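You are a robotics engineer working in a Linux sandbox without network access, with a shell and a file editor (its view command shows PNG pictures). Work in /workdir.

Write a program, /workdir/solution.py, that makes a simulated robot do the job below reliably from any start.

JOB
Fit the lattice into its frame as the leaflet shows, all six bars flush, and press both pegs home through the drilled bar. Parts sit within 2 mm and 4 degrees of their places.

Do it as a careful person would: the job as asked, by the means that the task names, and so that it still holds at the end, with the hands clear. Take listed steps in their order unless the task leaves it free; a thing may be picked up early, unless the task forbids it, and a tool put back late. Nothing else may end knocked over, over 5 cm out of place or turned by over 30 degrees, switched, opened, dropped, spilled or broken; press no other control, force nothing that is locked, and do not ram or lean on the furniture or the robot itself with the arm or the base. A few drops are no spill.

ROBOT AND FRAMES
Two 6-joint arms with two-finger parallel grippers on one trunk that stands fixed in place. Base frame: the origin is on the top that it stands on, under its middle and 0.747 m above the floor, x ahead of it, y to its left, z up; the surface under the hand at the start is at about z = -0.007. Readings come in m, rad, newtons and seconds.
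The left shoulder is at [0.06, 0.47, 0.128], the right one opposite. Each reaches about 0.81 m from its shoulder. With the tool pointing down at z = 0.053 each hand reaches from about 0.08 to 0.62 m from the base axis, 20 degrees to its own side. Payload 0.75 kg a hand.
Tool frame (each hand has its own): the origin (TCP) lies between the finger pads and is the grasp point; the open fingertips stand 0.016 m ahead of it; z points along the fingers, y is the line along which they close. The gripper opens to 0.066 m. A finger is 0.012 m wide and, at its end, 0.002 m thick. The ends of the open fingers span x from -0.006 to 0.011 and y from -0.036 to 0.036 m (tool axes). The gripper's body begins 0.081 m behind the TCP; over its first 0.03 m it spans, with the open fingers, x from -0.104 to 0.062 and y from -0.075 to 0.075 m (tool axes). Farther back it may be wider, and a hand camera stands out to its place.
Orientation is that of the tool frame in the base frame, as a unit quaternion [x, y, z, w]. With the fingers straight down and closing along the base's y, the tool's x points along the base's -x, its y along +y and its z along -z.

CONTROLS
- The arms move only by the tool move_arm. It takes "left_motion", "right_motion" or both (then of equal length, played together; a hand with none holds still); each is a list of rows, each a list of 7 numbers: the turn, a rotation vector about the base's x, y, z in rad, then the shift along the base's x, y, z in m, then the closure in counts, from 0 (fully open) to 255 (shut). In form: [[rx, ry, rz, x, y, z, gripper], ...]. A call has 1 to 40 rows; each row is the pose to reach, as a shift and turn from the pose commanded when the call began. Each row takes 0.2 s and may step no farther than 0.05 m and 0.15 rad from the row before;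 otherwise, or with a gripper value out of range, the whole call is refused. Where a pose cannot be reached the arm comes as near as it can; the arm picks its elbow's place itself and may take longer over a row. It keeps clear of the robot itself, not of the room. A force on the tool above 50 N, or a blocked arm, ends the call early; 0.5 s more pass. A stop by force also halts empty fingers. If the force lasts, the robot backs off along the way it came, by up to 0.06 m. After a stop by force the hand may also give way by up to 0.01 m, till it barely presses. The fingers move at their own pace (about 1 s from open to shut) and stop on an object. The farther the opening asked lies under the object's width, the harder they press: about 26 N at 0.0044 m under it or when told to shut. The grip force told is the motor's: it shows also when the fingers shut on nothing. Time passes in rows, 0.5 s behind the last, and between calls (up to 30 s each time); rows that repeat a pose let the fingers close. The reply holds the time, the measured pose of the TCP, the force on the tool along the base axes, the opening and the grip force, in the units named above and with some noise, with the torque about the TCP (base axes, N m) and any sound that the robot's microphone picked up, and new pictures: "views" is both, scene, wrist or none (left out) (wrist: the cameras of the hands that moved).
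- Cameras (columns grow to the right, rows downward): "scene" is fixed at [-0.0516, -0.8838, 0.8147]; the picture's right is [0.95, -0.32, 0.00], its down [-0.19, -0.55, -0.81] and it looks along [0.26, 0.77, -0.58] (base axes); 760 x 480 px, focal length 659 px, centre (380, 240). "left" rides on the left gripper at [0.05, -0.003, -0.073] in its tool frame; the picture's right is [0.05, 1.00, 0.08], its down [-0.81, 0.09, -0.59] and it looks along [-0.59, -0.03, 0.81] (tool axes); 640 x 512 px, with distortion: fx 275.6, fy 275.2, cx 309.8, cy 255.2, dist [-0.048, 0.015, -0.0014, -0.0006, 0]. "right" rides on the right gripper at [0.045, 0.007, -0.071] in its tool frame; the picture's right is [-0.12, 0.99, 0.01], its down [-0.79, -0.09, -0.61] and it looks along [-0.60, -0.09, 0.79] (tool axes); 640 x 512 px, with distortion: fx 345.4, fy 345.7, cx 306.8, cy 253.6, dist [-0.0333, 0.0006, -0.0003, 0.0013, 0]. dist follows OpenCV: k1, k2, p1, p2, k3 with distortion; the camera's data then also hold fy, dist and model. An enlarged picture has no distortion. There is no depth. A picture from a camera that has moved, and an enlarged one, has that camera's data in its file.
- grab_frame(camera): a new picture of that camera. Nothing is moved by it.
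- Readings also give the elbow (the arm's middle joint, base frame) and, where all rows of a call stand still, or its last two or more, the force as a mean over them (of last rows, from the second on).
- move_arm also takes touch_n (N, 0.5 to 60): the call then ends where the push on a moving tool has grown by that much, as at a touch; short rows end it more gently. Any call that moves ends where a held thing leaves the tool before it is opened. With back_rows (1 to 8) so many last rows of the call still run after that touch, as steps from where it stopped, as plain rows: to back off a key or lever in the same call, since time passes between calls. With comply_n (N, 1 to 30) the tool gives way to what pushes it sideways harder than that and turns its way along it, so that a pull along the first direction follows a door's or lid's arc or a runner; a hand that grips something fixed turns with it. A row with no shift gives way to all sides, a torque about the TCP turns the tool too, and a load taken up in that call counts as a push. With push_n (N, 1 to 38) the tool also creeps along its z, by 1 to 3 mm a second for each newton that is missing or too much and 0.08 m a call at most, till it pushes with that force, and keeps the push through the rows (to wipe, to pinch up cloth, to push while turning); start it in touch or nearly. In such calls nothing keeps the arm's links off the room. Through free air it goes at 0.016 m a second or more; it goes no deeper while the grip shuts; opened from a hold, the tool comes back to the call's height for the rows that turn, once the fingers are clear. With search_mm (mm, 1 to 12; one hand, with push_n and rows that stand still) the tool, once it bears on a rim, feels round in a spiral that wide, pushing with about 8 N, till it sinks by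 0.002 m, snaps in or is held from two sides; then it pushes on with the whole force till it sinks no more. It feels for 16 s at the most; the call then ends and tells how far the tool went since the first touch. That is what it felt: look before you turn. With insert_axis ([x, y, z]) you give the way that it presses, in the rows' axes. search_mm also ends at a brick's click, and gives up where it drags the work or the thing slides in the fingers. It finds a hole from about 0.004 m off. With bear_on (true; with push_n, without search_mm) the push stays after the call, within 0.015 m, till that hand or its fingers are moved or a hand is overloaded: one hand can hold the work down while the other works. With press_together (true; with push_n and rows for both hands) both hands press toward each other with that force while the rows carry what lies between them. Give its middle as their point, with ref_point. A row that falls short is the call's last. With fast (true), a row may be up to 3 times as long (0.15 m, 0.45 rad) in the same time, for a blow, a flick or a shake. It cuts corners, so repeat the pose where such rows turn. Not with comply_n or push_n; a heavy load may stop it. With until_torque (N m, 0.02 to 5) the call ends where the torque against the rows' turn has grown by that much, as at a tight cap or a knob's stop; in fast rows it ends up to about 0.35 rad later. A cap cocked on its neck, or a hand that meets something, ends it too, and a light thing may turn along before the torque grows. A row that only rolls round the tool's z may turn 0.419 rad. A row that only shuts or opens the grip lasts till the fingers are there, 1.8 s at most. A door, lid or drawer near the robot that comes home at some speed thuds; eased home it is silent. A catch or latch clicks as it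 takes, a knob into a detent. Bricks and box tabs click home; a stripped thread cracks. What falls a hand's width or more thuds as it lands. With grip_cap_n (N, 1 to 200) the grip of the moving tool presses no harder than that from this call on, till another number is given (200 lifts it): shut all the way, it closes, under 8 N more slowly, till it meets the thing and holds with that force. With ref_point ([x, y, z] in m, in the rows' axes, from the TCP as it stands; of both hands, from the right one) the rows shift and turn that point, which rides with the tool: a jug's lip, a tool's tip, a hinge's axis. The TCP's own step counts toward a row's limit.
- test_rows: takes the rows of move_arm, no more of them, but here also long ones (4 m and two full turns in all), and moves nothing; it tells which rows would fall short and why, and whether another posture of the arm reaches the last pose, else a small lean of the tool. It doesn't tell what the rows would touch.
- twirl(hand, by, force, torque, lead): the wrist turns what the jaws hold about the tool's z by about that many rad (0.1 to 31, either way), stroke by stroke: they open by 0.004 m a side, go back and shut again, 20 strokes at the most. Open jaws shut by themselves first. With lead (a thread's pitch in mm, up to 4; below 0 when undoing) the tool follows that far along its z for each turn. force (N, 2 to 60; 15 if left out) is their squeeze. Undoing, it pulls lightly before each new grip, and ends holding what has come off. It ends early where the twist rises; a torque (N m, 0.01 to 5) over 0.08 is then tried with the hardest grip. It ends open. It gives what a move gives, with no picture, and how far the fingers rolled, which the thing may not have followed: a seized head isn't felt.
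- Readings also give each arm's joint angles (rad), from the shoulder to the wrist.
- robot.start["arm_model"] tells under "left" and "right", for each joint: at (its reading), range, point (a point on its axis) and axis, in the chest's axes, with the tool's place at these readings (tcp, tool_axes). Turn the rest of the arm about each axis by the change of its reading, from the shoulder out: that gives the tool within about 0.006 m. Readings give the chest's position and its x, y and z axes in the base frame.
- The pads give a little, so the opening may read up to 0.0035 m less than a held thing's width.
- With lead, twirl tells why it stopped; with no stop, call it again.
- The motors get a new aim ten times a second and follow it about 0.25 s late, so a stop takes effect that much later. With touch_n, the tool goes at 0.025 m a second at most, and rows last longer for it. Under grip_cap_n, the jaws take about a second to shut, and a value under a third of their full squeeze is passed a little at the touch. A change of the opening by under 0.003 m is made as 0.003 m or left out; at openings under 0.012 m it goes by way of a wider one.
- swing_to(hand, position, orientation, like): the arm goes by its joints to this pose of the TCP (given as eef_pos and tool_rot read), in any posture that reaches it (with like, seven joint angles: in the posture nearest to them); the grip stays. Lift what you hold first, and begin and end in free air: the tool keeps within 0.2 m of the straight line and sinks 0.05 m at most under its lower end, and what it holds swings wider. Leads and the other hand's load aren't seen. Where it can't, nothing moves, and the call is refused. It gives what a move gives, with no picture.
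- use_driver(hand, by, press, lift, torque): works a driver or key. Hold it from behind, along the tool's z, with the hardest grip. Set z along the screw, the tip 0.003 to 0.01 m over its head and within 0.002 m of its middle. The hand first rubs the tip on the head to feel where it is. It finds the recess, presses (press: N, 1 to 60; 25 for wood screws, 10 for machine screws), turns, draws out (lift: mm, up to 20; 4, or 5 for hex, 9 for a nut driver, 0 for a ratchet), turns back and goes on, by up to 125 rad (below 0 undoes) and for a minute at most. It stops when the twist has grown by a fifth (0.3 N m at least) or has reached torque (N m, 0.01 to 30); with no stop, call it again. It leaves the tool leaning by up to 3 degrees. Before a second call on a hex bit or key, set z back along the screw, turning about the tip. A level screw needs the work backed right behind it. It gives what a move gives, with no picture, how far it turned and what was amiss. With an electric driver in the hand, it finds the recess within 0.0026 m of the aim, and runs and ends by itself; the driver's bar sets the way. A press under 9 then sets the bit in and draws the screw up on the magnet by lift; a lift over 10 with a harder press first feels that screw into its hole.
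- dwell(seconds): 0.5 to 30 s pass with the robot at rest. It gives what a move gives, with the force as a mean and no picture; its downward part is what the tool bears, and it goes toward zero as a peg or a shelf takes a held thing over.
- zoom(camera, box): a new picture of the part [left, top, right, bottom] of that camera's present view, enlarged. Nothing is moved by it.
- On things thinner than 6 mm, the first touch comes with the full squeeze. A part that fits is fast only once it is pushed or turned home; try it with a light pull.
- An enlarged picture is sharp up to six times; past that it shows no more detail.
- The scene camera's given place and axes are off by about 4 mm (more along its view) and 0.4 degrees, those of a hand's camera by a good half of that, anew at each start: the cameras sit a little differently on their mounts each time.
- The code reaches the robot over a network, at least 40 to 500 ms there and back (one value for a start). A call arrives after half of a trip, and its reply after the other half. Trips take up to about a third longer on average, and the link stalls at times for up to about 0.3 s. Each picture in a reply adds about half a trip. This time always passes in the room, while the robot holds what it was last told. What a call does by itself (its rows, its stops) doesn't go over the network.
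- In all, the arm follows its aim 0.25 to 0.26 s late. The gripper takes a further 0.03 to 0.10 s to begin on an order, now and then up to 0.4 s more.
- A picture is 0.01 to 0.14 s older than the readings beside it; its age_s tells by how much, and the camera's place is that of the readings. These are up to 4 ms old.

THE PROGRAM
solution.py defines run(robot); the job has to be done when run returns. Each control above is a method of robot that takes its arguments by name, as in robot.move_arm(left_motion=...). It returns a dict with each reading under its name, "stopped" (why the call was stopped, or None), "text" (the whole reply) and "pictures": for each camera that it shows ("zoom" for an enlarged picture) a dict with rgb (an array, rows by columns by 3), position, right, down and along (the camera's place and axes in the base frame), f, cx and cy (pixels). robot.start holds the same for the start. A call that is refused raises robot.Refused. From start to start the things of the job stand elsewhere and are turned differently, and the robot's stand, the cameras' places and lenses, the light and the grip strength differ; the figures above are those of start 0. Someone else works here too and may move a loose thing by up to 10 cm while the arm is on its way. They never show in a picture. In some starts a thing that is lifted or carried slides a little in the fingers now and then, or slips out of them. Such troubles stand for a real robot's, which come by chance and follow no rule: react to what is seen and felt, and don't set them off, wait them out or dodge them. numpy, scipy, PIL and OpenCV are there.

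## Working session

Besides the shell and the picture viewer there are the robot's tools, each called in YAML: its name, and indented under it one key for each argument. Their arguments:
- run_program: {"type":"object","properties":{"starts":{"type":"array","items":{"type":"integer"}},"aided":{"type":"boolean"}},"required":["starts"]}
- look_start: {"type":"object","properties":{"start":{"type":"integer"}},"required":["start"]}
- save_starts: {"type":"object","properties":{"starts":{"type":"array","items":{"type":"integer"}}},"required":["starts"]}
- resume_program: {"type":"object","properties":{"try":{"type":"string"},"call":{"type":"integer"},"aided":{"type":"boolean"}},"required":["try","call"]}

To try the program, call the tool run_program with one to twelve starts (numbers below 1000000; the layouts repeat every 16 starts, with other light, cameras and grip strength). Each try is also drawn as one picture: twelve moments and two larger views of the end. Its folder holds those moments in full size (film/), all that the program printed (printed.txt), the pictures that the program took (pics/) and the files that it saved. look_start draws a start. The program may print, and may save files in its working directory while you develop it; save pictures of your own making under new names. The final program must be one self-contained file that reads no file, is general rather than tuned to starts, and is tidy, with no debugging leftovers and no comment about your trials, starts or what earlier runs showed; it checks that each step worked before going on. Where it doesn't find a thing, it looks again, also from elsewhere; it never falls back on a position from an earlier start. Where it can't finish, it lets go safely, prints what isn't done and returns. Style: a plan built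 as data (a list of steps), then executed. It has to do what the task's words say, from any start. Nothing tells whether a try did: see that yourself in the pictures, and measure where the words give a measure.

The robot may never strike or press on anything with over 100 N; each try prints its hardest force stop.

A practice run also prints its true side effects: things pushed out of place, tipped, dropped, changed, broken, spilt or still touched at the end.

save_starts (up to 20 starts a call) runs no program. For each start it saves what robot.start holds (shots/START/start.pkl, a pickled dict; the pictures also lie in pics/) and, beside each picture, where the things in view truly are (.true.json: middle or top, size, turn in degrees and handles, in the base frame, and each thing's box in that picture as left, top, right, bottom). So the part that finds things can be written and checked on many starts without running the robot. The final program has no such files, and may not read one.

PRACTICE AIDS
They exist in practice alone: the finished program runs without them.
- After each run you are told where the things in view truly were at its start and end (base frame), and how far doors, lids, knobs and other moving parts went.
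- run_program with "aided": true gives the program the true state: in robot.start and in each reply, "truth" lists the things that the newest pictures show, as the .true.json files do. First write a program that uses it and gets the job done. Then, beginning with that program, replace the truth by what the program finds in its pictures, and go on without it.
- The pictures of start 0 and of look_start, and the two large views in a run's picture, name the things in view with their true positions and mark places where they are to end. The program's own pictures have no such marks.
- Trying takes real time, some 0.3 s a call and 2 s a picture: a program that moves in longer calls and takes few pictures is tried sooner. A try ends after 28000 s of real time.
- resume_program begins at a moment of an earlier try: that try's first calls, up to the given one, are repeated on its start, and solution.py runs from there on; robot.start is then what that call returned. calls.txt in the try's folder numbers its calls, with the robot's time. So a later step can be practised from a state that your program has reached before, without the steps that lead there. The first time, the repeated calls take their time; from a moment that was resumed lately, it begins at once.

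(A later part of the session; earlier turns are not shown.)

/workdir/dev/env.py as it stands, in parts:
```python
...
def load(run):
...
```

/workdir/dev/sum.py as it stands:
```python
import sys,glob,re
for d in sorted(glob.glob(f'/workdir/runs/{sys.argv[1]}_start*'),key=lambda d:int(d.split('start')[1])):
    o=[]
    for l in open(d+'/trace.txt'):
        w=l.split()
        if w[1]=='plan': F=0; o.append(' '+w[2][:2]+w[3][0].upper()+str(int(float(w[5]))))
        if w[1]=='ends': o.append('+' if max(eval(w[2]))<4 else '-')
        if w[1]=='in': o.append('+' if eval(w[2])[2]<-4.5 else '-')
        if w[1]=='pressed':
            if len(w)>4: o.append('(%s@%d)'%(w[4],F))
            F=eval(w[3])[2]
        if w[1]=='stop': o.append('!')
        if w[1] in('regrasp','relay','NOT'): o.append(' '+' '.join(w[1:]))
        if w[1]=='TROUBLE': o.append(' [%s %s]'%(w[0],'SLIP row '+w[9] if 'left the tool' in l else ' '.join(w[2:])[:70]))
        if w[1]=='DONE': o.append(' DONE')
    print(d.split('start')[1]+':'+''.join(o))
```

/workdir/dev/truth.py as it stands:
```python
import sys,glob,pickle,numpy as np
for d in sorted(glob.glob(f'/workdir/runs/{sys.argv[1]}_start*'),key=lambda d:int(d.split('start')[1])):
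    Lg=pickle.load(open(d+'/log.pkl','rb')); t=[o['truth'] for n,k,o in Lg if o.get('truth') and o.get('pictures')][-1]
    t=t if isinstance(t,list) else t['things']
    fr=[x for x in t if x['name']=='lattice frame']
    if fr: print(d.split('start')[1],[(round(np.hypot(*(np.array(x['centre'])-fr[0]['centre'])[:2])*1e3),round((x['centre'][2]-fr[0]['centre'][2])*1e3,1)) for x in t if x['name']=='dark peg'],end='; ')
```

run_program:
  starts: [54,64,65,66,67,68,69,70,71,72,73,74]
  aided: true

```text
start 54: the program ran to its end; ended at 507 s after 203 calls; force stops 0; side effects: none; picture: runs/031_start54/film.png
truly, at the start (base frame, m): lattice frame middle [0.234, 0.168, 0.003], turned -176.0 degrees; pale lattice bar middle [0.319, 0.313, 0.003], turned 4.0 degrees; pale lattice bar middle [0.257, 0.59, 0.003], turned 20.0 degrees; pale lattice bar middle [0.277, -0.05, 0.003], turned 176.0 degrees; brown lattice bar middle [0.321, -0.124, 0.003], turned 8.0 degrees; drilled lattice bar middle [0.287, -0.183, 0.003], turned -180.0 degrees; brown lattice bar middle [0.349, 0.379, 0.003], turned 4.0 degrees; dark peg middle [0.298, 0.467, 0.018], turned 22.0 degrees; dark peg middle [0.335, 0.47, 0.018], turned 69.0 degrees; guide bar middle [0.48, -0.445, 0.001], turned -88.0 degrees; short rail blank middle [0.264, -0.393, 0.003], turned -90.0 degrees; peg block middle [0.317, 0.469, 0.002], turned 4.0 degrees; bush block middle [0.408, -0.664, 0.003], turned 8.0 degrees; brass spacer middle [0.345, -0.267, 0.004], turned -131.0 degrees; drill jig leaflet middle [0.659, -0.402, 0.128], turned -82.0 degrees; brass spacer middle [0.41, -0.245, 0.004], turned -46.0 degrees
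truly, at the end (base frame, m): lattice frame middle [0.236, 0.17, 0.003], turned -177.0 degrees; pale lattice bar middle [0.236, 0.17, 0.003], turned -87.0 degrees; pale lattice bar middle [0.286, 0.173, 0.003], turned -87.0 degrees; pale lattice bar middle [0.186, 0.168, 0.003], turned 93.0 degrees; brown lattice bar middle [0.239, 0.12, 0.003], turned 3.0 degrees; drilled lattice bar middle [0.236, 0.17, 0.003], turned -177.0 degrees; brown lattice bar middle [0.233, 0.22, 0.003], turned 3.0 degrees; short rail blank middle [0.264, -0.393, 0.003], turned -90.0 degrees; peg block middle [0.315, 0.467, 0.002], turned 4.0 degrees; brass spacer middle [0.345, -0.267, 0.004], turned -131.0 degrees; guide bar middle [0.48, -0.445, 0.001], turned -88.0 degrees; brass spacer middle [0.41, -0.245, 0.004], turned -46.0 degrees; bush block middle [0.408, -0.664, 0.003], turned 8.0 degrees; red wedge middle [0.18, 0.744, 0.018], turned -75.0 degrees; drill jig leaflet middle [0.659, -0.402, 0.128], turned -82.0 degrees
All steps are done.

start 64: the program ran to its end; ended at 543 s after 202 calls; force stops 0; side effects: none; picture: runs/031_start64/film.png
truly, at the start (base frame, m): lattice frame middle [0.301, 0.055, 0.004], turned -91.0 degrees; pale lattice bar middle [0.205, 0.239, 0.004], turned 23.0 degrees; pale lattice bar middle [0.256, -0.146, 0.004], turned 176.0 degrees; pale lattice bar middle [0.269, -0.096, 0.004], turned -1.0 degrees; brown lattice bar middle [0.307, 0.315, 0.004], turned 4.0 degrees; drilled lattice bar middle [0.189, -0.224, 0.004], turned 2.0 degrees; brown lattice bar middle [0.282, 0.52, 0.004], turned -24.0 degrees; dark peg middle [0.195, 0.376, 0.018], turned 122.0 degrees; dark peg middle [0.232, 0.367, 0.018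], turned -95.0 degrees; lattice leaflet middle [0.542, 0.03, 0.124], turned -87.0 degrees; peg block middle [0.213, 0.372, 0.002], turned -14.0 degrees; brass spacer middle [0.317, -0.294, 0.005], turned -135.0 degrees; brass spacer middle [0.195, -0.323, 0.005], turned -114.0 degrees; red wedge middle [0.283, 0.737, 0.022], turned -111.0 degrees
truly, at the end (base frame, m): lattice frame middle [0.3, 0.059, 0.004], turned -91.0 degrees; pale lattice bar middle [0.301, 0.11, 0.004], turned -1.0 degrees; pale lattice bar middle [0.299, 0.007, 0.004], turned 179.0 degrees; pale lattice bar middle [0.3, 0.059, 0.004], turned -1.0 degrees; brown lattice bar middle [0.352, 0.058, 0.004], turned -91.0 degrees; drilled lattice bar middle [0.3, 0.059, 0.004], turned 89.0 degrees; brown lattice bar middle [0.248, 0.059, 0.004], turned -91.0 degrees; dark peg middle [0.302, 0.163, 0.01], turned 140.0 degrees; dark peg middle [0.299, -0.046, 0.011], turned -154.0 degrees; peg block middle [0.211, 0.373, 0.002], turned -14.0 degrees; brass spacer middle [0.195, -0.323, 0.005], turned -114.0 degrees; brass spacer middle [0.317, -0.294, 0.005], turned -135.0 degrees; guide bar middle [0.412, -0.486, 0.0], turned -104.0 degrees; short rail blank middle [0.186, -0.601, 0.003], turned -124.0 degrees; drill jig leaflet middle [0.575, -0.533, 0.124], turned -90.0 degrees; red wedge middle [0.283, 0.737, 0.022], turned -111.0 degrees
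All steps are done.

start 65: the program ran to its end; ended at 525 s after 202 calls; force stops 0; side effects: none; picture: runs/031_start65/film.png
truly, at the start (base frame, m): lattice frame middle [0.248, 0.004, 0.002], turned -95.0 degrees; pale lattice bar middle [0.29, 0.164, 0.002], turned 1.0 degrees; pale lattice bar middle [0.284, 0.236, 0.002], turned 10.0 degrees; pale lattice bar middle [0.214, -0.246, 0.002], turned -171.0 degrees; brown lattice bar middle [0.234, -0.19, 0.002], turned 7.0 degrees; drilled lattice bar middle [0.441, 0.405, 0.002], turned -171.0 degrees; brown lattice bar middle [0.288, -0.322, 0.002], turned -11.0 degrees; dark peg middle [0.384, 0.331, 0.018], turned 115.0 degrees; lattice leaflet middle [0.571, -0.005, 0.128], turned -91.0 degrees; peg block middle [0.404, 0.336, 0.0], turned 13.0 degrees; brass spacer middle [0.356, -0.392, 0.002], turned -143.0 degrees; brass spacer middle [0.239, -0.386, 0.002], turned -35.0 degrees
truly, at the end (base frame, m): lattice frame middle [0.253, 0.008, 0.002], turned -96.0 degrees; pale lattice bar middle [0.253, 0.008, 0.002], turned -6.0 degrees; pale lattice bar middle [0.259, 0.064, 0.002], turned -6.0 degrees; pale lattice bar middle [0.247, -0.048, 0.002], turned 174.0 degrees; brown lattice bar middle [0.197, 0.014, 0.002], turned 84.0 degrees; drilled lattice bar middle [0.253, 0.008, 0.002], turned 84.0 degrees; brown lattice bar middle [0.308, 0.002, 0.002], turned 84.0 degrees; dark peg middle [0.264, 0.12, 0.01], turned 76.0 degrees; dark peg middle [0.241, -0.104, 0.01], turned -62.0 degrees; brass spacer middle [0.239, -0.386, 0.002], turned -35.0 degrees; brass spacer middle [0.356, -0.392, 0.002], turned -143.0 degrees; peg block middle [0.404, 0.334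, 0.0], turned 14.0 degrees; short rail blank middle [0.206, -0.618, 0.002], turned -117.0 degrees; red wedge middle [0.305, 0.661, 0.019], turned -135.0 degrees; guide bar middle [0.409, -0.618, -0.002], turned -99.0 degrees; dowel block middle [0.091, 0.675, 0.001], turned 25.0 degrees
Trying to fit the second pale bar: the pale bar is not where it was
All steps are done.

start 66: the program ran to its end; ended at 560 s after 207 calls; force stops 0; side effects: none; picture: runs/031_start66/film.png
truly, at the start (base frame, m): lattice frame middle [0.251, 0.013, 0.008], turned -72.0 degrees; pale lattice bar middle [0.22, 0.18, 0.008], turned 18.0 degrees; pale lattice bar middle [0.412, -0.248, 0.008], turned -175.0 degrees; pale lattice bar middle [0.31, -0.179, 0.008], turned 9.0 degrees; brown lattice bar middle [0.203, 0.233, 0.008], turned 22.0 degrees; drilled lattice bar middle [0.301, -0.131, 0.008], turned 14.0 degrees; brown lattice bar middle [0.064, 0.272, 0.008], turned -176.0 degrees; dark peg middle [0.206, 0.359, 0.024], turned -152.0 degrees; dark peg middle [0.246, 0.363, 0.024], turned -109.0 degrees; guide bar middle [0.476, -0.517, 0.004], turned -78.0 degrees; brass spacer middle [0.389, -0.32, 0.007], turned -124.0 degrees; short rail blank middle [0.263, -0.595, 0.008], turned -95.0 degrees; brass spacer middle [0.297, -0.304, 0.007], turned -90.0 degrees; drill jig leaflet middle [0.677, -0.487, 0.136], turned -76.0 degrees; peg block middle [0.226, 0.361, 0.006], turned 6.0 degrees; bush block middle [0.455, -0.773, 0.006], turned 14.0 degrees
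truly, at the end (base frame, m): lattice frame middle [0.248, 0.019, 0.008], turned -72.0 degrees; pale lattice bar middle [0.231, 0.071, 0.008], turned 18.0 degrees; pale lattice bar middle [0.265, -0.033, 0.008], turned -162.0 degrees; pale lattice bar middle [0.248, 0.019, 0.008], turned 18.0 degrees; brown lattice bar middle [0.196, 0.002, 0.008], turned -72.0 degrees; drilled lattice bar middle [0.248, 0.019, 0.008], turned 108.0 degrees; brown lattice bar middle [0.3, 0.036, 0.008], turned 108.0 degrees; dark peg middle [0.282, -0.086, 0.015], turned 178.0 degrees; dark peg middle [0.213, 0.124, 0.016], turned -146.0 degrees; peg block middle [0.225, 0.362, 0.006], turned 6.0 degrees; brass spacer middle [0.297, -0.304, 0.007], turned -90.0 degrees; short rail blank middle [0.263, -0.595, 0.008], turned -95.0 degrees; brass spacer middle [0.389, -0.32, 0.007], turned -124.0 degrees; guide bar middle [0.476, -0.517, 0.004], turned -78.0 degrees; drill jig leaflet middle [0.677, -0.487, 0.136], turned -76.0 degrees; bush block middle [0.455, -0.773, 0.006], turned 14.0 degrees
Trying to fit the drilled bar: the drilled bar is not where it was
All steps are done.

start 67: the program ran to its end; ended at 490 s after 195 calls; force stops 0; side effects: none; picture: runs/031_start67/film.png
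truly, at the start (base frame, m): lattice frame middle [0.317, -0.006, 0.007], turned -77.0 degrees; pale lattice bar middle [0.28, -0.187, 0.007], turned -166.0 degrees; pale lattice bar middle [0.418, -0.249, 0.007], turned 13.0 degrees; pale lattice bar middle [0.298, 0.222, 0.007], turned -164.0 degrees; brown lattice bar middle [0.291, 0.157, 0.007], turned -162.0 degrees; drilled lattice bar middle [0.154, 0.241, 0.007], turned -174.0 degrees; brown lattice bar middle [0.46, -0.197, 0.007], turned 10.0 degrees; dark peg middle [0.298, 0.322, 0.023], turned 45.0 degrees; dark peg middle [0.337, 0.338, 0.023], turned 135.0 degrees; lattice leaflet middle [0.585, 0.108, 0.133], turned -79.0 degrees; peg block middle [0.317, 0.33, 0.005], turned 22.0 degrees; brass spacer middle [0.379, -0.327, 0.006], turned -83.0 degrees
truly, at the end (base frame, m): lattice frame middle [0.313, -0.002, 0.007], turned -77.0 degrees; pale lattice bar middle [0.313, -0.002, 0.007], turned -167.0 degrees; pale lattice bar middle [0.326, -0.058, 0.007], turned 13.0 degrees; pale lattice bar middle [0.3, 0.053, 0.007], turned -167.0 degrees; brown lattice bar middle [0.369, 0.01, 0.007], turned 103.0 degrees; drilled lattice bar middle [0.313, -0.002, 0.007], turned 103.0 degrees; brown lattice bar middle [0.258, -0.016, 0.007], turned 103.0 degrees; dark peg middle [0.339, -0.114, 0.015], turned -18.0 degrees; dark peg middle [0.286, 0.11, 0.015], turned 105.0 degrees; peg block middle [0.317, 0.332, 0.005], turned 21.0 degrees; brass spacer middle [0.379, -0.327, 0.006], turned -83.0 degrees; short rail blank middle [0.283, -0.619, 0.007], turned -88.0 degrees; brass spacer middle [0.445, -0.322, 0.006], turned -108.0 degrees; guide bar middle [0.582, -0.586, 0.003], turned -73.0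 degrees
All steps are done.

start 68: the program ran to its end; ended at 531 s after 201 calls; force stops 0; side effects: none; picture: runs/031_start68/film.png
truly, at the start (base frame, m): lattice frame middle [0.21, 0.007, 0.003], turned 98.0 degrees; pale lattice bar middle [0.281, -0.143, 0.003], turned -172.0 degrees; pale lattice bar middle [0.34, -0.278, 0.003], turned -155.0 degrees; pale lattice bar middle [0.195, 0.191, 0.003], turned 7.0 degrees; brown lattice bar middle [0.342, 0.328, 0.003], turned -170.0 degrees; drilled lattice bar middle [0.234, 0.231, 0.003], turned -170.0 degrees; brown lattice bar middle [0.311, -0.204, 0.003], turned 16.0 degrees; dark peg middle [0.1, 0.305, 0.018], turned -60.0 degrees; dark peg middle [0.139, 0.307, 0.018], turned -72.0 degrees; lattice leaflet middle [0.495, 0.089, 0.122], turned -79.0 degrees; brass spacer middle [0.373, -0.333, 0.003], turned -86.0 degrees; peg block middle [0.12, 0.306, 0.002], turned 2.0 degrees
truly, at the end (base frame, m): lattice frame middle [0.212, 0.005, 0.003], turned 101.0 degrees; pale lattice bar middle [0.212, 0.005, 0.003], turned -169.0 degrees; pale lattice bar middle [0.222, -0.047, 0.003], turned -169.0 degrees; pale lattice bar middle [0.202, 0.057, 0.003], turned 11.0 degrees; brown lattice bar middle [0.264, 0.015, 0.003], turned 101.0 degrees; drilled lattice bar middle [0.212, 0.005, 0.003], turned 101.0 degrees; brown lattice bar middle [0.16, -0.005, 0.003], turned 101.0 degrees; dark peg middle [0.192, 0.11, 0.011], turned -52.0 degrees; dark peg middle [0.232, -0.1, 0.01], turned -84.0 degrees; brass spacer middle [0.26, -0.388, 0.003], turned -108.0 degrees; short rail blank middle [0.218, -0.564, 0.004], turned -105.0 degrees; brass spacer middle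 [0.373, -0.333, 0.003], turned -86.0 degrees; peg block middle [0.121, 0.308, 0.002], turned 3.0 degrees; red wedge middle [0.153, 0.634, 0.02], turned -104.0 degrees; guide bar middle [0.508, -0.529, 0.0], turned -84.0 degrees; drill jig leaflet middle [0.637, -0.512, 0.122], turned -80.0 degrees
All steps are done.

start 69: the program ran to its end; ended at 616 s after 218 calls; force stops 0; side effects: none; picture: runs/031_start69/film.png
truly, at the start (base frame, m): lattice frame middle [0.325, -0.03, 0.009], turned -16.0 degrees; pale lattice bar middle [0.319, -0.359, 0.009], turned 177.0 degrees; pale lattice bar middle [0.33, 0.357, 0.009], turned -164.0 degrees; pale lattice bar middle [0.331, 0.179, 0.009], turned -6.0 degrees; brown lattice bar middle [0.338, -0.237, 0.009], turned -13.0 degrees; drilled lattice bar middle [0.273, -0.286, 0.009], turned 1.0 degrees; brown lattice bar middle [0.359, 0.137, 0.009], turned -5.0 degrees; dark peg middle [0.277, 0.271, 0.025], turned 60.0 degrees; dark peg middle [0.316, 0.277, 0.025], turned -94.0 degrees; lattice leaflet middle [0.607, -0.022, 0.121], turned -97.0 degrees; peg block middle [0.297, 0.274, 0.008], turned 10.0 degrees; brass spacer middle [0.194, -0.404, 0.008], turned -113.0 degrees; brass spacer middle [0.36, -0.438, 0.008], turned -51.0 degrees
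truly, at the end (base frame, m): lattice frame middle [0.325, -0.035, 0.009], turned -16.0 degrees; pale lattice bar middle [0.377, -0.05, 0.009], turned -106.0 degrees; pale lattice bar middle [0.274, -0.02, 0.009], turned 74.0 degrees; pale lattice bar middle [0.325, -0.035, 0.009], turned -106.0 degrees; brown lattice bar middle [0.31, -0.087, 0.009], turned -16.0 degrees; drilled lattice bar middle [0.325, -0.035, 0.009], turned -16.0 degrees; brown lattice bar middle [0.341, 0.016, 0.009], turned -16.0 degrees; dark peg middle [0.221, -0.004, 0.017], turned 31.0 degrees; dark peg middle [0.429, -0.065, 0.016], turned -142.0 degrees; brass spacer middle [0.194, -0.404, 0.008], turned -113.0 degrees; brass spacer middle [0.36, -0.438, 0.008], turned -51.0 degrees; peg block middle [0.295, 0.275, 0.008], turned 10.0 degrees; short rail blank middle [0.172, -0.65, 0.009], turned -93.0 degrees; guide bar middle [0.376, -0.667, 0.006], turned -96.0 degrees; drill jig leaflet middle [0.554, -0.681, 0.121], turned -95.0 degrees
Trying to fit the drilled bar: the drilled bar is not where it was
All steps are done.

start 70: the program ran to its end; ended at 623 s after 241 calls; force stops 0; side effects: none; picture: runs/031_start70/film.png
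truly, at the start (base frame, m): lattice frame middle [0.234, 0.168, 0.003], turned -176.0 degrees; pale lattice bar middle [0.319, 0.313, 0.003], turned 4.0 degrees; pale lattice bar middle [0.257, 0.59, 0.003], turned 20.0 degrees; pale lattice bar middle [0.277, -0.05, 0.003], turned 176.0 degrees; brown lattice bar middle [0.321, -0.124, 0.003], turned 8.0 degrees; drilled lattice bar middle [0.287, -0.183, 0.003], turned -180.0 degrees; brown lattice bar middle [0.349, 0.379, 0.003], turned 4.0 degrees; dark peg middle [0.298, 0.467, 0.018], turned 22.0 degrees; dark peg middle [0.335, 0.47, 0.018], turned 69.0 degrees; guide bar middle [0.48, -0.445, 0.001], turned -88.0 degrees; short rail blank middle [0.264, -0.393, 0.003], turned -90.0 degrees; bush block middle [0.408, -0.663, 0.003], turned 7.0 degrees; peg block middle [0.317, 0.469, 0.002], turned 4.0 degrees; brass spacer middle [0.345, -0.267, 0.004], turned -131.0 degrees; drill jig leaflet middle [0.659, -0.402, 0.128], turned -82.0 degrees; brass spacer middle [0.41, -0.245, 0.004], turned -46.0 degrees
truly, at the end (base frame, m): lattice frame middle [0.229, 0.165, 0.003], turned -176.0 degrees; pale lattice bar middle [0.229, 0.165, 0.003], turned -86.0 degrees; pale lattice bar middle [0.279, 0.168, 0.003], turned -86.0 degrees; pale lattice bar middle [0.179, 0.162, 0.003], turned 94.0 degrees; brown lattice bar middle [0.233, 0.114, 0.003], turned 4.0 degrees; drilled lattice bar middle [0.229, 0.165, 0.003], turned -177.0 degrees; brown lattice bar middle [0.226, 0.215, 0.003], turned 4.0 degrees; dark peg middle [0.128, 0.159, 0.011], turned -5.0 degrees; short rail blank middle [0.264, -0.393, 0.003], turned -90.0 degrees; peg block middle [0.316, 0.469, 0.002], turned 4.0 degrees; brass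 spacer middle [0.345, -0.267, 0.004], turned -131.0 degrees; guide bar middle [0.48, -0.445, 0.001], turned -88.0 degrees; brass spacer middle [0.41, -0.245, 0.004], turned -46.0 degrees; bush block middle [0.408, -0.663, 0.003], turned 7.0 degrees; red wedge middle [0.18, 0.744, 0.018], turned -75.0 degrees; drill jig leaflet middle [0.659, -0.402, 0.128], turned -82.0 degrees
Trying to fit the first brown bar: the brown bar is not where it was
Trying to set the first peg: no loose peg is seen
All steps are done.

start 71: the program ran to its end; ended at 498 s after 188 calls; force stops 0; side effects: none; picture: runs/031_start71/film.png
truly, at the start (base frame, m): lattice frame middle [0.317, 0.042, 0.007], turned -82.0 degrees; pale lattice bar middle [0.356, 0.414, 0.007], turned 22.0 degrees; pale lattice bar middle [0.301, 0.257, 0.007], turned 6.0 degrees; pale lattice bar middle [0.295, -0.219, 0.007], turned -176.0 degrees; brown lattice bar middle [0.32, -0.118, 0.007], turned 5.0 degrees; drilled lattice bar middle [0.346, -0.176, 0.007], turned -3.0 degrees; brown lattice bar middle [0.297, 0.219, 0.007], turned -177.0 degrees; peg block middle [0.166, 0.343, 0.006], turned -4.0 degrees; lattice leaflet middle [0.591, -0.001, 0.132], turned -86.0 degrees; brass spacer middle [0.375, -0.306, 0.006], turned -113.0 degrees; brass spacer middle [0.285, -0.376, 0.006], turned -67.0 degrees
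truly, at the end (base frame, m): lattice frame middle [0.322, 0.034, 0.007], turned -82.0 degrees; pale lattice bar middle [0.314, 0.091, 0.007], turned 8.0 degrees; pale lattice bar middle [0.321, 0.034, 0.007], turned 8.0 degrees; pale lattice bar middle [0.329, -0.022, 0.007], turned -172.0 degrees; brown lattice bar middle [0.265, 0.027, 0.007], turned 98.0 degrees; drilled lattice bar middle [0.321, 0.035, 0.007], turned 98.0 degrees; brown lattice bar middle [0.378, 0.042, 0.007], turned 98.0 degrees; dark peg middle [0.306, 0.149, 0.015], turned -42.0 degrees; dark peg middle [0.337, -0.079, 0.015], turned 160.0 degrees; brass spacer middle [0.285, -0.376, 0.006], turned -67.0 degrees; short rail blank middle [0.262, -0.575, 0.006], turned -51.0 degrees; peg block middle [0.164, 0.344, 0.006], turned -5.0 degrees; brass spacer middle [0.375, -0.306, 0.006], turned -113.0 degrees; guide bar middle [0.507, -0.47, 0.003], turned -86.0 degrees; red wedge middle [0.256, 0.722, 0.021], turned -78.0 degrees; dowel block middle [0.095, 0.67, 0.007], turned 8.0 degrees
All steps are done.

start 72: the program ran to its end; ended at 709 s after 268 calls; force stops 0; side effects: none; picture: runs/031_start72/film.png
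truly, at the start (base frame, m): lattice frame middle [0.299, -0.107, 0.009], turned -107.0 degrees; pale lattice bar middle [0.331, 0.063, 0.009], turned -3.0 degrees; pale lattice bar middle [0.255, 0.251, 0.009], turned 149.0 degrees; pale lattice bar middle [0.354, -0.444, 0.009], turned 163.0 degrees; brown lattice bar middle [0.302, -0.303, 0.009], turned 167.0 degrees; drilled lattice bar middle [0.407, 0.112, 0.009], turned 175.0 degrees; brown lattice bar middle [0.249, -0.333, 0.009], turned -9.0 degrees; peg block middle [0.474, 0.223, 0.008], turned -12.0 degrees; lattice leaflet middle [0.584, -0.208, 0.128], turned -97.0 degrees; brass spacer middle [0.277, -0.512, 0.009], turned -142.0 degrees; brass spacer middle [0.224, -0.5, 0.009], turned -84.0 degrees
truly, at the end (base frame, m): lattice frame middle [0.292, -0.097, 0.009], turned -107.0 degrees; pale lattice bar middle [0.292, -0.098, 0.009], turned -17.0 degrees; pale lattice bar middle [0.308, -0.045, 0.009], turned 163.0 degrees; pale lattice bar middle [0.276, -0.15, 0.009], turned 163.0 degrees; brown lattice bar middle [0.24, -0.082, 0.009], turned -107.0 degrees; drilled lattice bar middle [0.292, -0.097, 0.009], turned 73.0 degrees; brown lattice bar middle [0.345, -0.113, 0.009], turned 73.0 degrees; dark peg middle [0.324, 0.01, 0.017], turned 63.0 degrees; dark peg middle [0.26, -0.204, 0.017], turned 91.0 degrees; red wedge middle [0.309, 0.533, 0.026], turned -43.0 degrees; brass spacer middle [0.277, -0.512, 0.009], turned -142.0 degrees; brass spacer middle [0.224, -0.5, 0.009], turned -84.0 degrees; dowel block middle [0.258, 0.6, 0.008], turned 16.0 degrees; short rail blank middle [0.155, -0.643, 0.009], turned -108.0 degrees; guide bar middle [0.365, -0.724, 0.006], turned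 -89.0 degrees; peg block middle [0.474, 0.223, 0.008], turned -12.0 degrees
Trying to fit the second brown bar: the right arm stopped: stopped in row 4 (right hand): the held thing left the tool; the commanded pose is now the measured one
Trying to fit the second brown bar: the right arm stopped: stopped in row 1 (right hand): the held thing left the tool; the commanded pose is now the measured one
All steps are done.

start 73: the program ran to its end; ended at 513 s after 177 calls; force stops 0; side effects: none; picture: runs/031_start73/film.png
truly, at the start (base frame, m): lattice frame middle [0.301, 0.058, 0.005], turned -76.0 degrees; pale lattice bar middle [0.281, 0.204, 0.005], turned 10.0 degrees; pale lattice bar middle [0.372, -0.266, 0.005], turned -166.0 degrees; pale lattice bar middle [0.246, 0.307, 0.005], turned 7.0 degrees; brown lattice bar middle [0.257, -0.132, 0.005], turned 22.0 degrees; drilled lattice bar middle [0.325, 0.27, 0.005], turned -163.0 degrees; brown lattice bar middle [0.319, -0.189, 0.005], turned -162.0 degrees; dark peg middle [0.336, 0.433, 0.02], turned 35.0 degrees; dark peg middle [0.371, 0.45, 0.02], turned 148.0 degrees; lattice leaflet middle [0.554, 0.067, 0.124], turned -74.0 degrees; brass spacer middle [0.434, -0.349, 0.005], turned -39.0 degrees; brass spacer middle [0.3, -0.386, 0.005], turned -48.0 degrees; peg block middle [0.353, 0.442, 0.003], turned 26.0 degrees
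truly, at the end (base frame, m): lattice frame middle [0.294, 0.056, 0.005], turned -77.0 degrees; pale lattice bar middle [0.294, 0.056, 0.005], turned 13.0 degrees; pale lattice bar middle [0.306, 0.005, 0.005], turned -167.0 degrees; pale lattice bar middle [0.283, 0.107, 0.005], turned 13.0 degrees; brown lattice bar middle [0.346, 0.067, 0.005], turned 103.0 degrees; drilled lattice bar middle [0.294, 0.056, 0.005], turned 103.0 degrees; brown lattice bar middle [0.243, 0.044, 0.005], turned -77.0 degrees; dark peg middle [0.318, -0.048, 0.012], turned -21.0 degrees; dark peg middle [0.27, 0.16, 0.012], turned 82.0 degrees; brass spacer middle [0.3, -0.386, 0.005], turned -48.0 degrees; peg block middle [0.352, 0.442, 0.003], turned 28.0 degrees; short rail blank middle [0.29, -0.546, 0.005], turned -73.0 degrees; brass spacer middle [0.434, -0.349, 0.005], turned -39.0 degrees; red wedge middle [0.119, 0.683, 0.02], turned -83.0 degrees; guide bar middle [0.532, -0.495, 0.001], turned -89.0 degrees; bush block middle [0.468, -0.75, 0.004], turned 12.0 degrees
All steps are done.

start 74: the program ran to its end; ended at 530 s after 200 calls; force stops 0; side effects: none; picture: runs/031_start74/film.png
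truly, at the start (base frame, m): lattice frame middle [0.318, -0.022, 0.007], turned -82.0 degrees; pale lattice bar middle [0.372, 0.428, 0.007], turned 171.0 degrees; pale lattice bar middle [0.36, 0.265, 0.007], turned -170.0 degrees; pale lattice bar middle [0.321, -0.312, 0.007], turned -178.0 degrees; brown lattice bar middle [0.372, 0.197, 0.007], turned 28.0 degrees; drilled lattice bar middle [0.385, -0.202, 0.007], turned 171.0 degrees; brown lattice bar middle [0.294, -0.26, 0.007], turned 3.0 degrees; dark peg middle [0.4, 0.327, 0.024], turned 161.0 degrees; dark peg middle [0.443, 0.328, 0.024], turned 141.0 degrees; lattice leaflet middle [0.616, 0.002, 0.121], turned -87.0 degrees; peg block middle [0.422, 0.327, 0.006], turned 1.0 degrees; brass spacer middle [0.372, -0.367, 0.006], turned -94.0 degrees; brass spacer middle [0.437, -0.367, 0.006], turned -76.0 degrees
truly, at the end (base frame, m): lattice frame middle [0.32, -0.019, 0.007], turned -82.0 degrees; pale lattice bar middle [0.313, 0.038, 0.007], turned -172.0 degrees; pale lattice bar middle [0.321, -0.019, 0.007], turned -172.0 degrees; pale lattice bar middle [0.329, -0.077, 0.007], turned -172.0 degrees; brown lattice bar middle [0.378, -0.012, 0.007], turned 98.0 degrees; drilled lattice bar middle [0.32, -0.019, 0.007], turned -82.0 degrees; brown lattice bar middle [0.263, -0.027, 0.007], turned 98.0 degrees; dark peg middle [0.305, 0.097, 0.015], turned 146.0 degrees; short rail blank middle [0.233, -0.561, 0.007], turned -95.0 degrees; brass spacer middle [0.372, -0.367, 0.006], turned -94.0 degrees; red wedge middle [0.232, 0.625, 0.024], turned -140.0 degrees; peg block middle [0.422, 0.327, 0.006], turned 1.0 degrees; brass spacer middle [0.437, -0.367, 0.006], turned -76.0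 degrees; dowel block middle [0.116, 0.628, 0.006], turned 13.0 degrees; guide bar middle [0.491, -0.562, 0.003], turned -74.0 degrees
Trying to fit the second pale bar: the pale bar is not where it was
All steps are done.
```

```bash
cd /workdir; python3 dev/sum.py 031; python3 dev/truth.py 030; echo; python3 dev/truth.py 031; cp -r src dev/src_031; grep -l "not a" runs/0[23]*/trace.txt
```

```text
54: paL0+ paL0+ paL8+ brL0+ brR30+ relay inf 0.9 drL8+ peL18+ prL0(True@0) peL18+ prL0(True@0) DONE
64: paL0+ paR16+ paR0+ brL0+ brL0+ drR8+ peL18+ prR0(True@0) peL10+ prL0(True@0) DONE
65: paL0+ paL0 [40 the pale bar is not where it was] paL0+ paR0+ brR0+ brR0+ drL0+ peL18+ prR0(True@0) peL10+ prL0(True@0) DONE
66: paL0+ paR0+ paR0+ brL0+ brL0+ drR0 [111 the drilled bar is not where it was] drR0+ peL18+ prR0(True@0) peL10+ prL0(True@0) DONE
67: paL0+ paR0+ paR0+ brL8+ brR0+ drL0+ peL33+ prR0(True@0) peL10+ prL0(True@0) DONE
68: paL0+ paR0+ paR0+ brL0+ brR0+ drL0+ peL18+ prR0(True@0) peL10+ prL0(True@0) DONE
69: paL0+ paL8+ paR0+ brL0+ brR0-+ drR0 [120 the drilled bar is not where it was] drR0+ peL33+ prR16(True@0) peL10+ prL0(True@0) DONE
70: paL0--+ paL0+ paL8+ brL0 [84 the brown bar is not where it was] brL0+ brR30+ relay inf 0.9 drL8+ [169 no loose peg is seen] peL18+ prL8(True@0) peL18+ prL0(True@0) DONE
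71: paL0+ paL0+ paR0+ brL0+ brR0+ drR8+ peL18+ prR0(True@0) peL2+ prL0(True@0) DONE
72: paL16+ paL30+ paR0-+ brR0+ brR0 [93 SLIP row 4] brR0 [116 SLIP row 1] toR36-- regrasp+ drL23+ peL40+ prR0(True@0) peL10+ prL0(True@0) DONE
73: paL0+ paL0+ paR0+ brR16+ brR0+ drL0+ peL18+ prR0(True@0) peL10+ prL0(True@0) DONE
74: paL0+ paL8 [38 the pale bar is not where it was] paL8+ paR0+ brL8+ brR0+ drR0+ peL33+ prR0(True@0) peL18+ prL0(True@0) DONE
40 [(111, 8.0), (112, 8.0)]; 53 [(109, 7.0), (107, 8.0)]; 54 [(313, 15.0), (326, 15.0)]; 55 [(114, 8.0), (115, 8.0)]; 56 [(112, 8.0), (112, 8.0)]; 57 [(106, 7.0), (107, 7.0)]; 58 [(117, 8.0), (118, 8.0)]; 59 [(112, 7.0), (112, 7.0)]; 60 [(110, 7.0), (111, 7.0)]; 61 [(111, 7.0), (110, 7.0)]; 62 [(114, 8.0), (114, 8.0)]; 63 [(114, 8.0), (115, 8.0)]; 
54 []; 64 [(104, 6.0), (105, 7.0)]; 65 [(113, 8.0), (113, 8.0)]; 66 [(110, 7.0), (111, 8.0)]; 67 [(115, 8.0), (115, 8.0)]; 68 [(107, 8.0), (107, 7.0)]; 69 [(109, 8.0), (108, 7.0)]; 70 [(101, 7.0), (101, 8.0)]; 71 [(116, 8.0), (114, 8.0)]; 72 [(112, 8.0), (112, 8.0)]; 73 [(107, 7.0), (107, 7.0)]; 74 [(117, 8.0), (117, 8.0)]; runs/020_start17/trace.txt
```

```bash
cd /workdir && for n in 015 016 017 019 020; do python3 dev/truth.py $n 2>/dev/null; echo; done; grep -h -E "pressed" runs/019_start[0-4]/trace.txt runs/016_start1[0-2]/trace.txt| head -30; grep -E "bear|pressed|sunk" runs/031_start67/trace.txt; python3 - <<'E'
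import pickle
L=pickle.load(open('/workdir/runs/031_start67/log.pkl','rb'))
print([o.get('heard') for n,k,o in L if o.get('heard')])
E
```

```text
0 [(342, 14.0), (104, 16.0)]; 1 [(112, 8.0), (379, 16.0)]; 2 [(110, 8.0), (111, 8.0)]; 3 [(322, 16.0), (338, 16.0)]; 4 [(107, 8.0), (107, 7.0)]; 5 [(303, 16.0), (305, 16.0)]; 
6 [(306, 15.0)]; 8 [(111, 8.0), (112, 8.0)]; 9 [(106, 7.0), (107, 13.0)]; 10 [(117, 8.0), (118, 14.0)]; 11 [(111, 12.0), (112, 7.0)]; 12 [(112, 7.0), (340, 15.0)]; 13 [(111, 12.0), (110, 7.0)]; 14 [(382, 16.0), (388, 16.0)]; 15 [(115, 8.0), (114, 14.0)]; 
0 [(136, -8.0), (104, 6.0)]; 1 [(113, 8.0), (113, 8.0)]; 3 [(116, 7.0), (115, 7.0)]; 5 [(110, 15.0), (108, 7.0)]; 6 [(101, 7.0), (102, 7.0)]; 7 [(115, 8.0), (114, 8.0)]; 12 [(111, 7.0), (111, 7.0)]; 14 [(115, 8.0), (114, 7.0)]; 
0 [(105, 6.0), (105, 6.0)]; 2 [(110, 7.0), (111, 8.0)]; 4 [(108, 7.0), (107, 8.0)]; 5 [(87, -7.0), (107, 7.0)]; 8 [(112, 8.0), (112, 8.0)]; 9 [(107, 7.0), (106, 7.0)]; 10 [(116, 8.0), (118, 8.0)]; 14 [(114, 8.0), (114, 8.0)]; 
5 [(109, 8.0), (108, 8.0)]; 16 [(105, 6.0), (105, 6.0)]; 17 [(113, 8.0), (113, 8.0)]; 18 [(348, 16.0), (349, 16.0)]; 19 [(115, 7.0), (116, 8.0)]; 20 [(107, 7.0), (107, 7.0)]; 21 [(109, 8.0), (108, 7.0)]; 22 [(101, 7.0), (102, 7.0)]; 24 [(112, 8.0), (112, 8.0)]; 25 [(106, 7.0), (106, 7.0)]; 26 [(117, 8.0), (117, 8.0)]; 27 [(112, 7.0), (111, 7.0)]; 
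160 pressed [1.5,1.7,8.6,2.7,-1.7,4.] [1.5,0.2,17.1]
161 pressed [1.1,1.7,8.2,4.4,-0.7,1.3] [2.5,2.8,19.3]
162 pressed [0.3,0.6,7.1,-2.,2.5,1.3] [0.4,-1.7,22.7]
163 pressed [0.1,0.4,2.4,-5.,7.7,1.3] [2.2,2.,22.]
164 pressed [0.,0.,2.4] [2.2,2.,22.] True
193 pressed [3.1,-3.2,7.9,-16.9,-13.2,2.4] [0.8,-2.,16.4]
194 pressed [3.,-2.5,7.1,-18.6,-12.2,2.3] [2.3,-2.6,20.7]
195 pressed [2.3,-1.6,6.6,-15.1,-9.5,2.3] [0.7,-1.5,24.2]
196 pressed [2.,-1.1,6.1,-11.5,-6.8,2.3] [-0.3,0.2,26.3]
197 pressed [1.5,-0.9,1.5,-7.2,-2.1,2.] [0.5,-0.2,23.4]
198 pressed [0.,0.,1.48] [0.5,-0.2,23.4] True
154 pressed [-0.7,-0.2,2.6,-0.7,-5.2,-0.2] [1.6,-0.1,7.6]
156 pressed [0.,0.,2.5] [1.6,2.6,17.5] True
186 pressed [-0.3,-0.3,1.6,-0.1,-10.5,2.] [0.2,-1.9,7.8]
188 pressed [0.,0.,0.5] [-0.3,1.7,15.2] True
179 pressed [0.5,1.6,7.4,-0.2,-5.2,1.7] [0.2,-1.1,14.4]
180 pressed [-1.7,0.4,3.2,-7.,4.7,-3.2] [0.4,0.5,14.9]
182 pressed [0.,0.,3.2] [-0.2,2.,24.3] True
209 pressed [0.5,-1.,5.7,-10.7,-11.2,0.9] [0.1,-0.9,11.3]
210 pressed [-0.1,-0.3,3.1,-4.,-8.5,0.9] [0.1,1.9,15.3]
212 pressed [0.,0.,3.] [-0.4,0.1,23.4] True
175 pressed [2.,1.7,6.7,9.2,-1.9,-0.3] [2.2,2.1,13.6]
176 pressed [1.1,0.2,2.3,0.4,7.2,-0.3] [2.7,2.6,13.2]
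177 pressed [0.6,0.6,2.2,2.2,8.,-0.3] [0.,-0.2,19.9] True
205 pressed [1.4,-1.7,5.9,-9.8,-8.7,-1.8] [-1.9,1.7,12.9]
206 pressed [0.3,0.1,0.9,-5.1,-4.6,-1.3] [0.8,-2.4,13.2]
207 pressed [-0.,0.3,0.3,-1.4,-2.,1.4] [-2.9,3.8,19.9] True
138 pressed [1.2,1.9,7.7,15.8,-12.1,0.] [2.3,4.3,15.5]
139 pressed [1.3,1.4,7.,12.4,-14.3,1.8] [1.6,4.7,18.6]
140 pressed [-0.2,0.8,3.2,5.9,-4.,4.6] [-0.3,1.5,18.4]
137 sunk [0.8,-1.9,-15.9] [-2.3,3.1,9.6]
138 bear 44.4 [1.9,-3.7,13.9]
139 bear 42.1 [1.,-0.1,16.6]
140 bear 40.7 [1.3,-1.1,18.]
141 bear 38.1 [-1.,2.7,21.9]
142 bear 38.0 [3.3,-5.6,28.6]
143 bear 37.9 [0.3,2.1,29.2]
144 bear 38.0 [1.4,-2.3,34.1]
145 bear 37.9 [-2.1,5.4,36.6]
156 bear 51.4 [0.9,3.3,15.]
157 bear 48.7 [2.8,5.2,19.]
158 pressed [0.,0.,-1.39] [2.8,5.2,19.] True
175 sunk [0.8,-0.6,-17.7] [1.,-1.,9.4]
176 bear 46.8 [-1.,2.6,13.7]
177 bear 45.0 [1.,-0.4,16.7]
178 bear 41.8 [1.6,-1.4,15.6]
179 bear 37.9 [2.,-4.5,14.2]
189 bear 53.2 [1.7,-2.4,16.9]
190 bear 49.5 [1.7,-1.3,15.8]
192 pressed [0.,0.,-0.8] [0.7,-0.5,23.6] True
['snap', 'snap']
```

```bash
cd /workdir && python3 dev/final.py >/dev/null; awk 'length>120{print NR": "$0}' solution.py; python3 - <<'E'
import glob,pickle,numpy as np
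# where the real slips happened: distance of the hand from the frame's middle, in frame sides, and time since the lift
for d in sorted(glob.glob('/workdir/runs/0[123]*')):
    try: L=pickle.load(open(d+'/log.pkl','rb'))
    except Exception: continue
    F=None
    for i,(n,k,o) in enumerate(L):
        if n=='note' and k['tag']=='side': S,F=k['args'][0],k['args'][2]
        if 'left the tool' in str(o.get('stopped')) and F is not None:
            a='left' if 'left_motion' in k else 'right'
            p=np.array(o[a+'_eef_pos']); rows=len(k[a+'_motion'])
            print(d[14:],o['stopped'][11:17],'of',rows,'dy',round(abs(p[1]-F[1,3])/S,2),'z',round(p[2],3))
E
```

```text
876:         slots = [flat(x * self.side, 0, (PEG_FOOT + PEG_LENGTH / 2 - BLOCK[2] / 2) * self.side) for x in (-PEG_AT, PEG_AT)]
890:         return fit(self.shapes['peg'], T, [view], [0.0005] * 3 + [0.01] * 3, [(self.shapes['block'], block)], reach, tinted)
947:         way = [shifted(here, -here[:3, 2] * (z - here[2, 3]))] if here[2, 3] < z - 0.01 and norm(gap(goal, here)[:2]) > 0.05 else []
1137:         return self.push_bar(arm, [about(pivot, [0, 0, swing]) @ level @ self.load.hold for swing in (0, 0.04, -0.04, 0)])
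1164:                 (pitch, -slide, low), (0.62 * pitch, 0.7 * slide, low - 0.0005), (0, slide, low - 0.0015), (0, slide, 0))])
1209:         for x, y, yaw, roll in itertools.product((0.21, 0.25, 0.29), (-0.06, 0, 0.06), (55, 90, 125), (-55, -35, 35, 55)):
1239:         """Picks a bar that lies on its side, passes it to the other hand the right way up, and carries it over its goal."""
1244:             fits.append((self.effort(arm, goal @ end @ self.bar_hold(lean)) + lean, arm, self.bar_hold(lean), goal @ end))
1246:         second, taker, hold, goal = min((option for option in fits if option[1] is not giver), key=lambda option: option[0])
1283:         return min(((arm.strain(raised(S, 0.03) @ hold) + self.crowding(arm, S @ hold) + 0.1 * a * a, S) for S, a in ways),
011_start7 row 1  of 29 dy 0.66 z 0.055
016_start8 row 4  of 4 dy 1.57 z 0.056
020_start18 row 4  of 12 dy 0.61 z 0.089
021_start18 row 4  of 4 dy 0.64 z 0.052
025_start28 row 4  of 4 dy 1.08 z 0.042
025_start28 row 9  of 31 dy 1.11 z 0.084
025_start29 row 7  of 16 dy 0.87 z 0.082
025_start7 row 4  of 4 dy 0.88 z 0.05
025_start7 row 5  of 32 dy 0.88 z 0.089
028_start35 row 4  of 4 dy 1.04 z 0.048
029_start40 row 1  of 27 dy 0.89 z 0.054
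029_start45 row 15 of 31 dy 0.75 z 0.082
029_start51 row 1  of 16 dy 0.94 z 0.054
029_start51 row 12 of 21 dy 0.82 z 0.085
030_start53 row 1  of 36 dy 1.63 z 0.051
030_start53 row 6  of 30 dy 0.86 z 0.085
030_start55 row 4  of 4 dy 0.7 z 0.044
031_start72 row 4  of 4 dy 0.89 z 0.053
031_start72 row 1  of 27 dy 0.89 z 0.055
```

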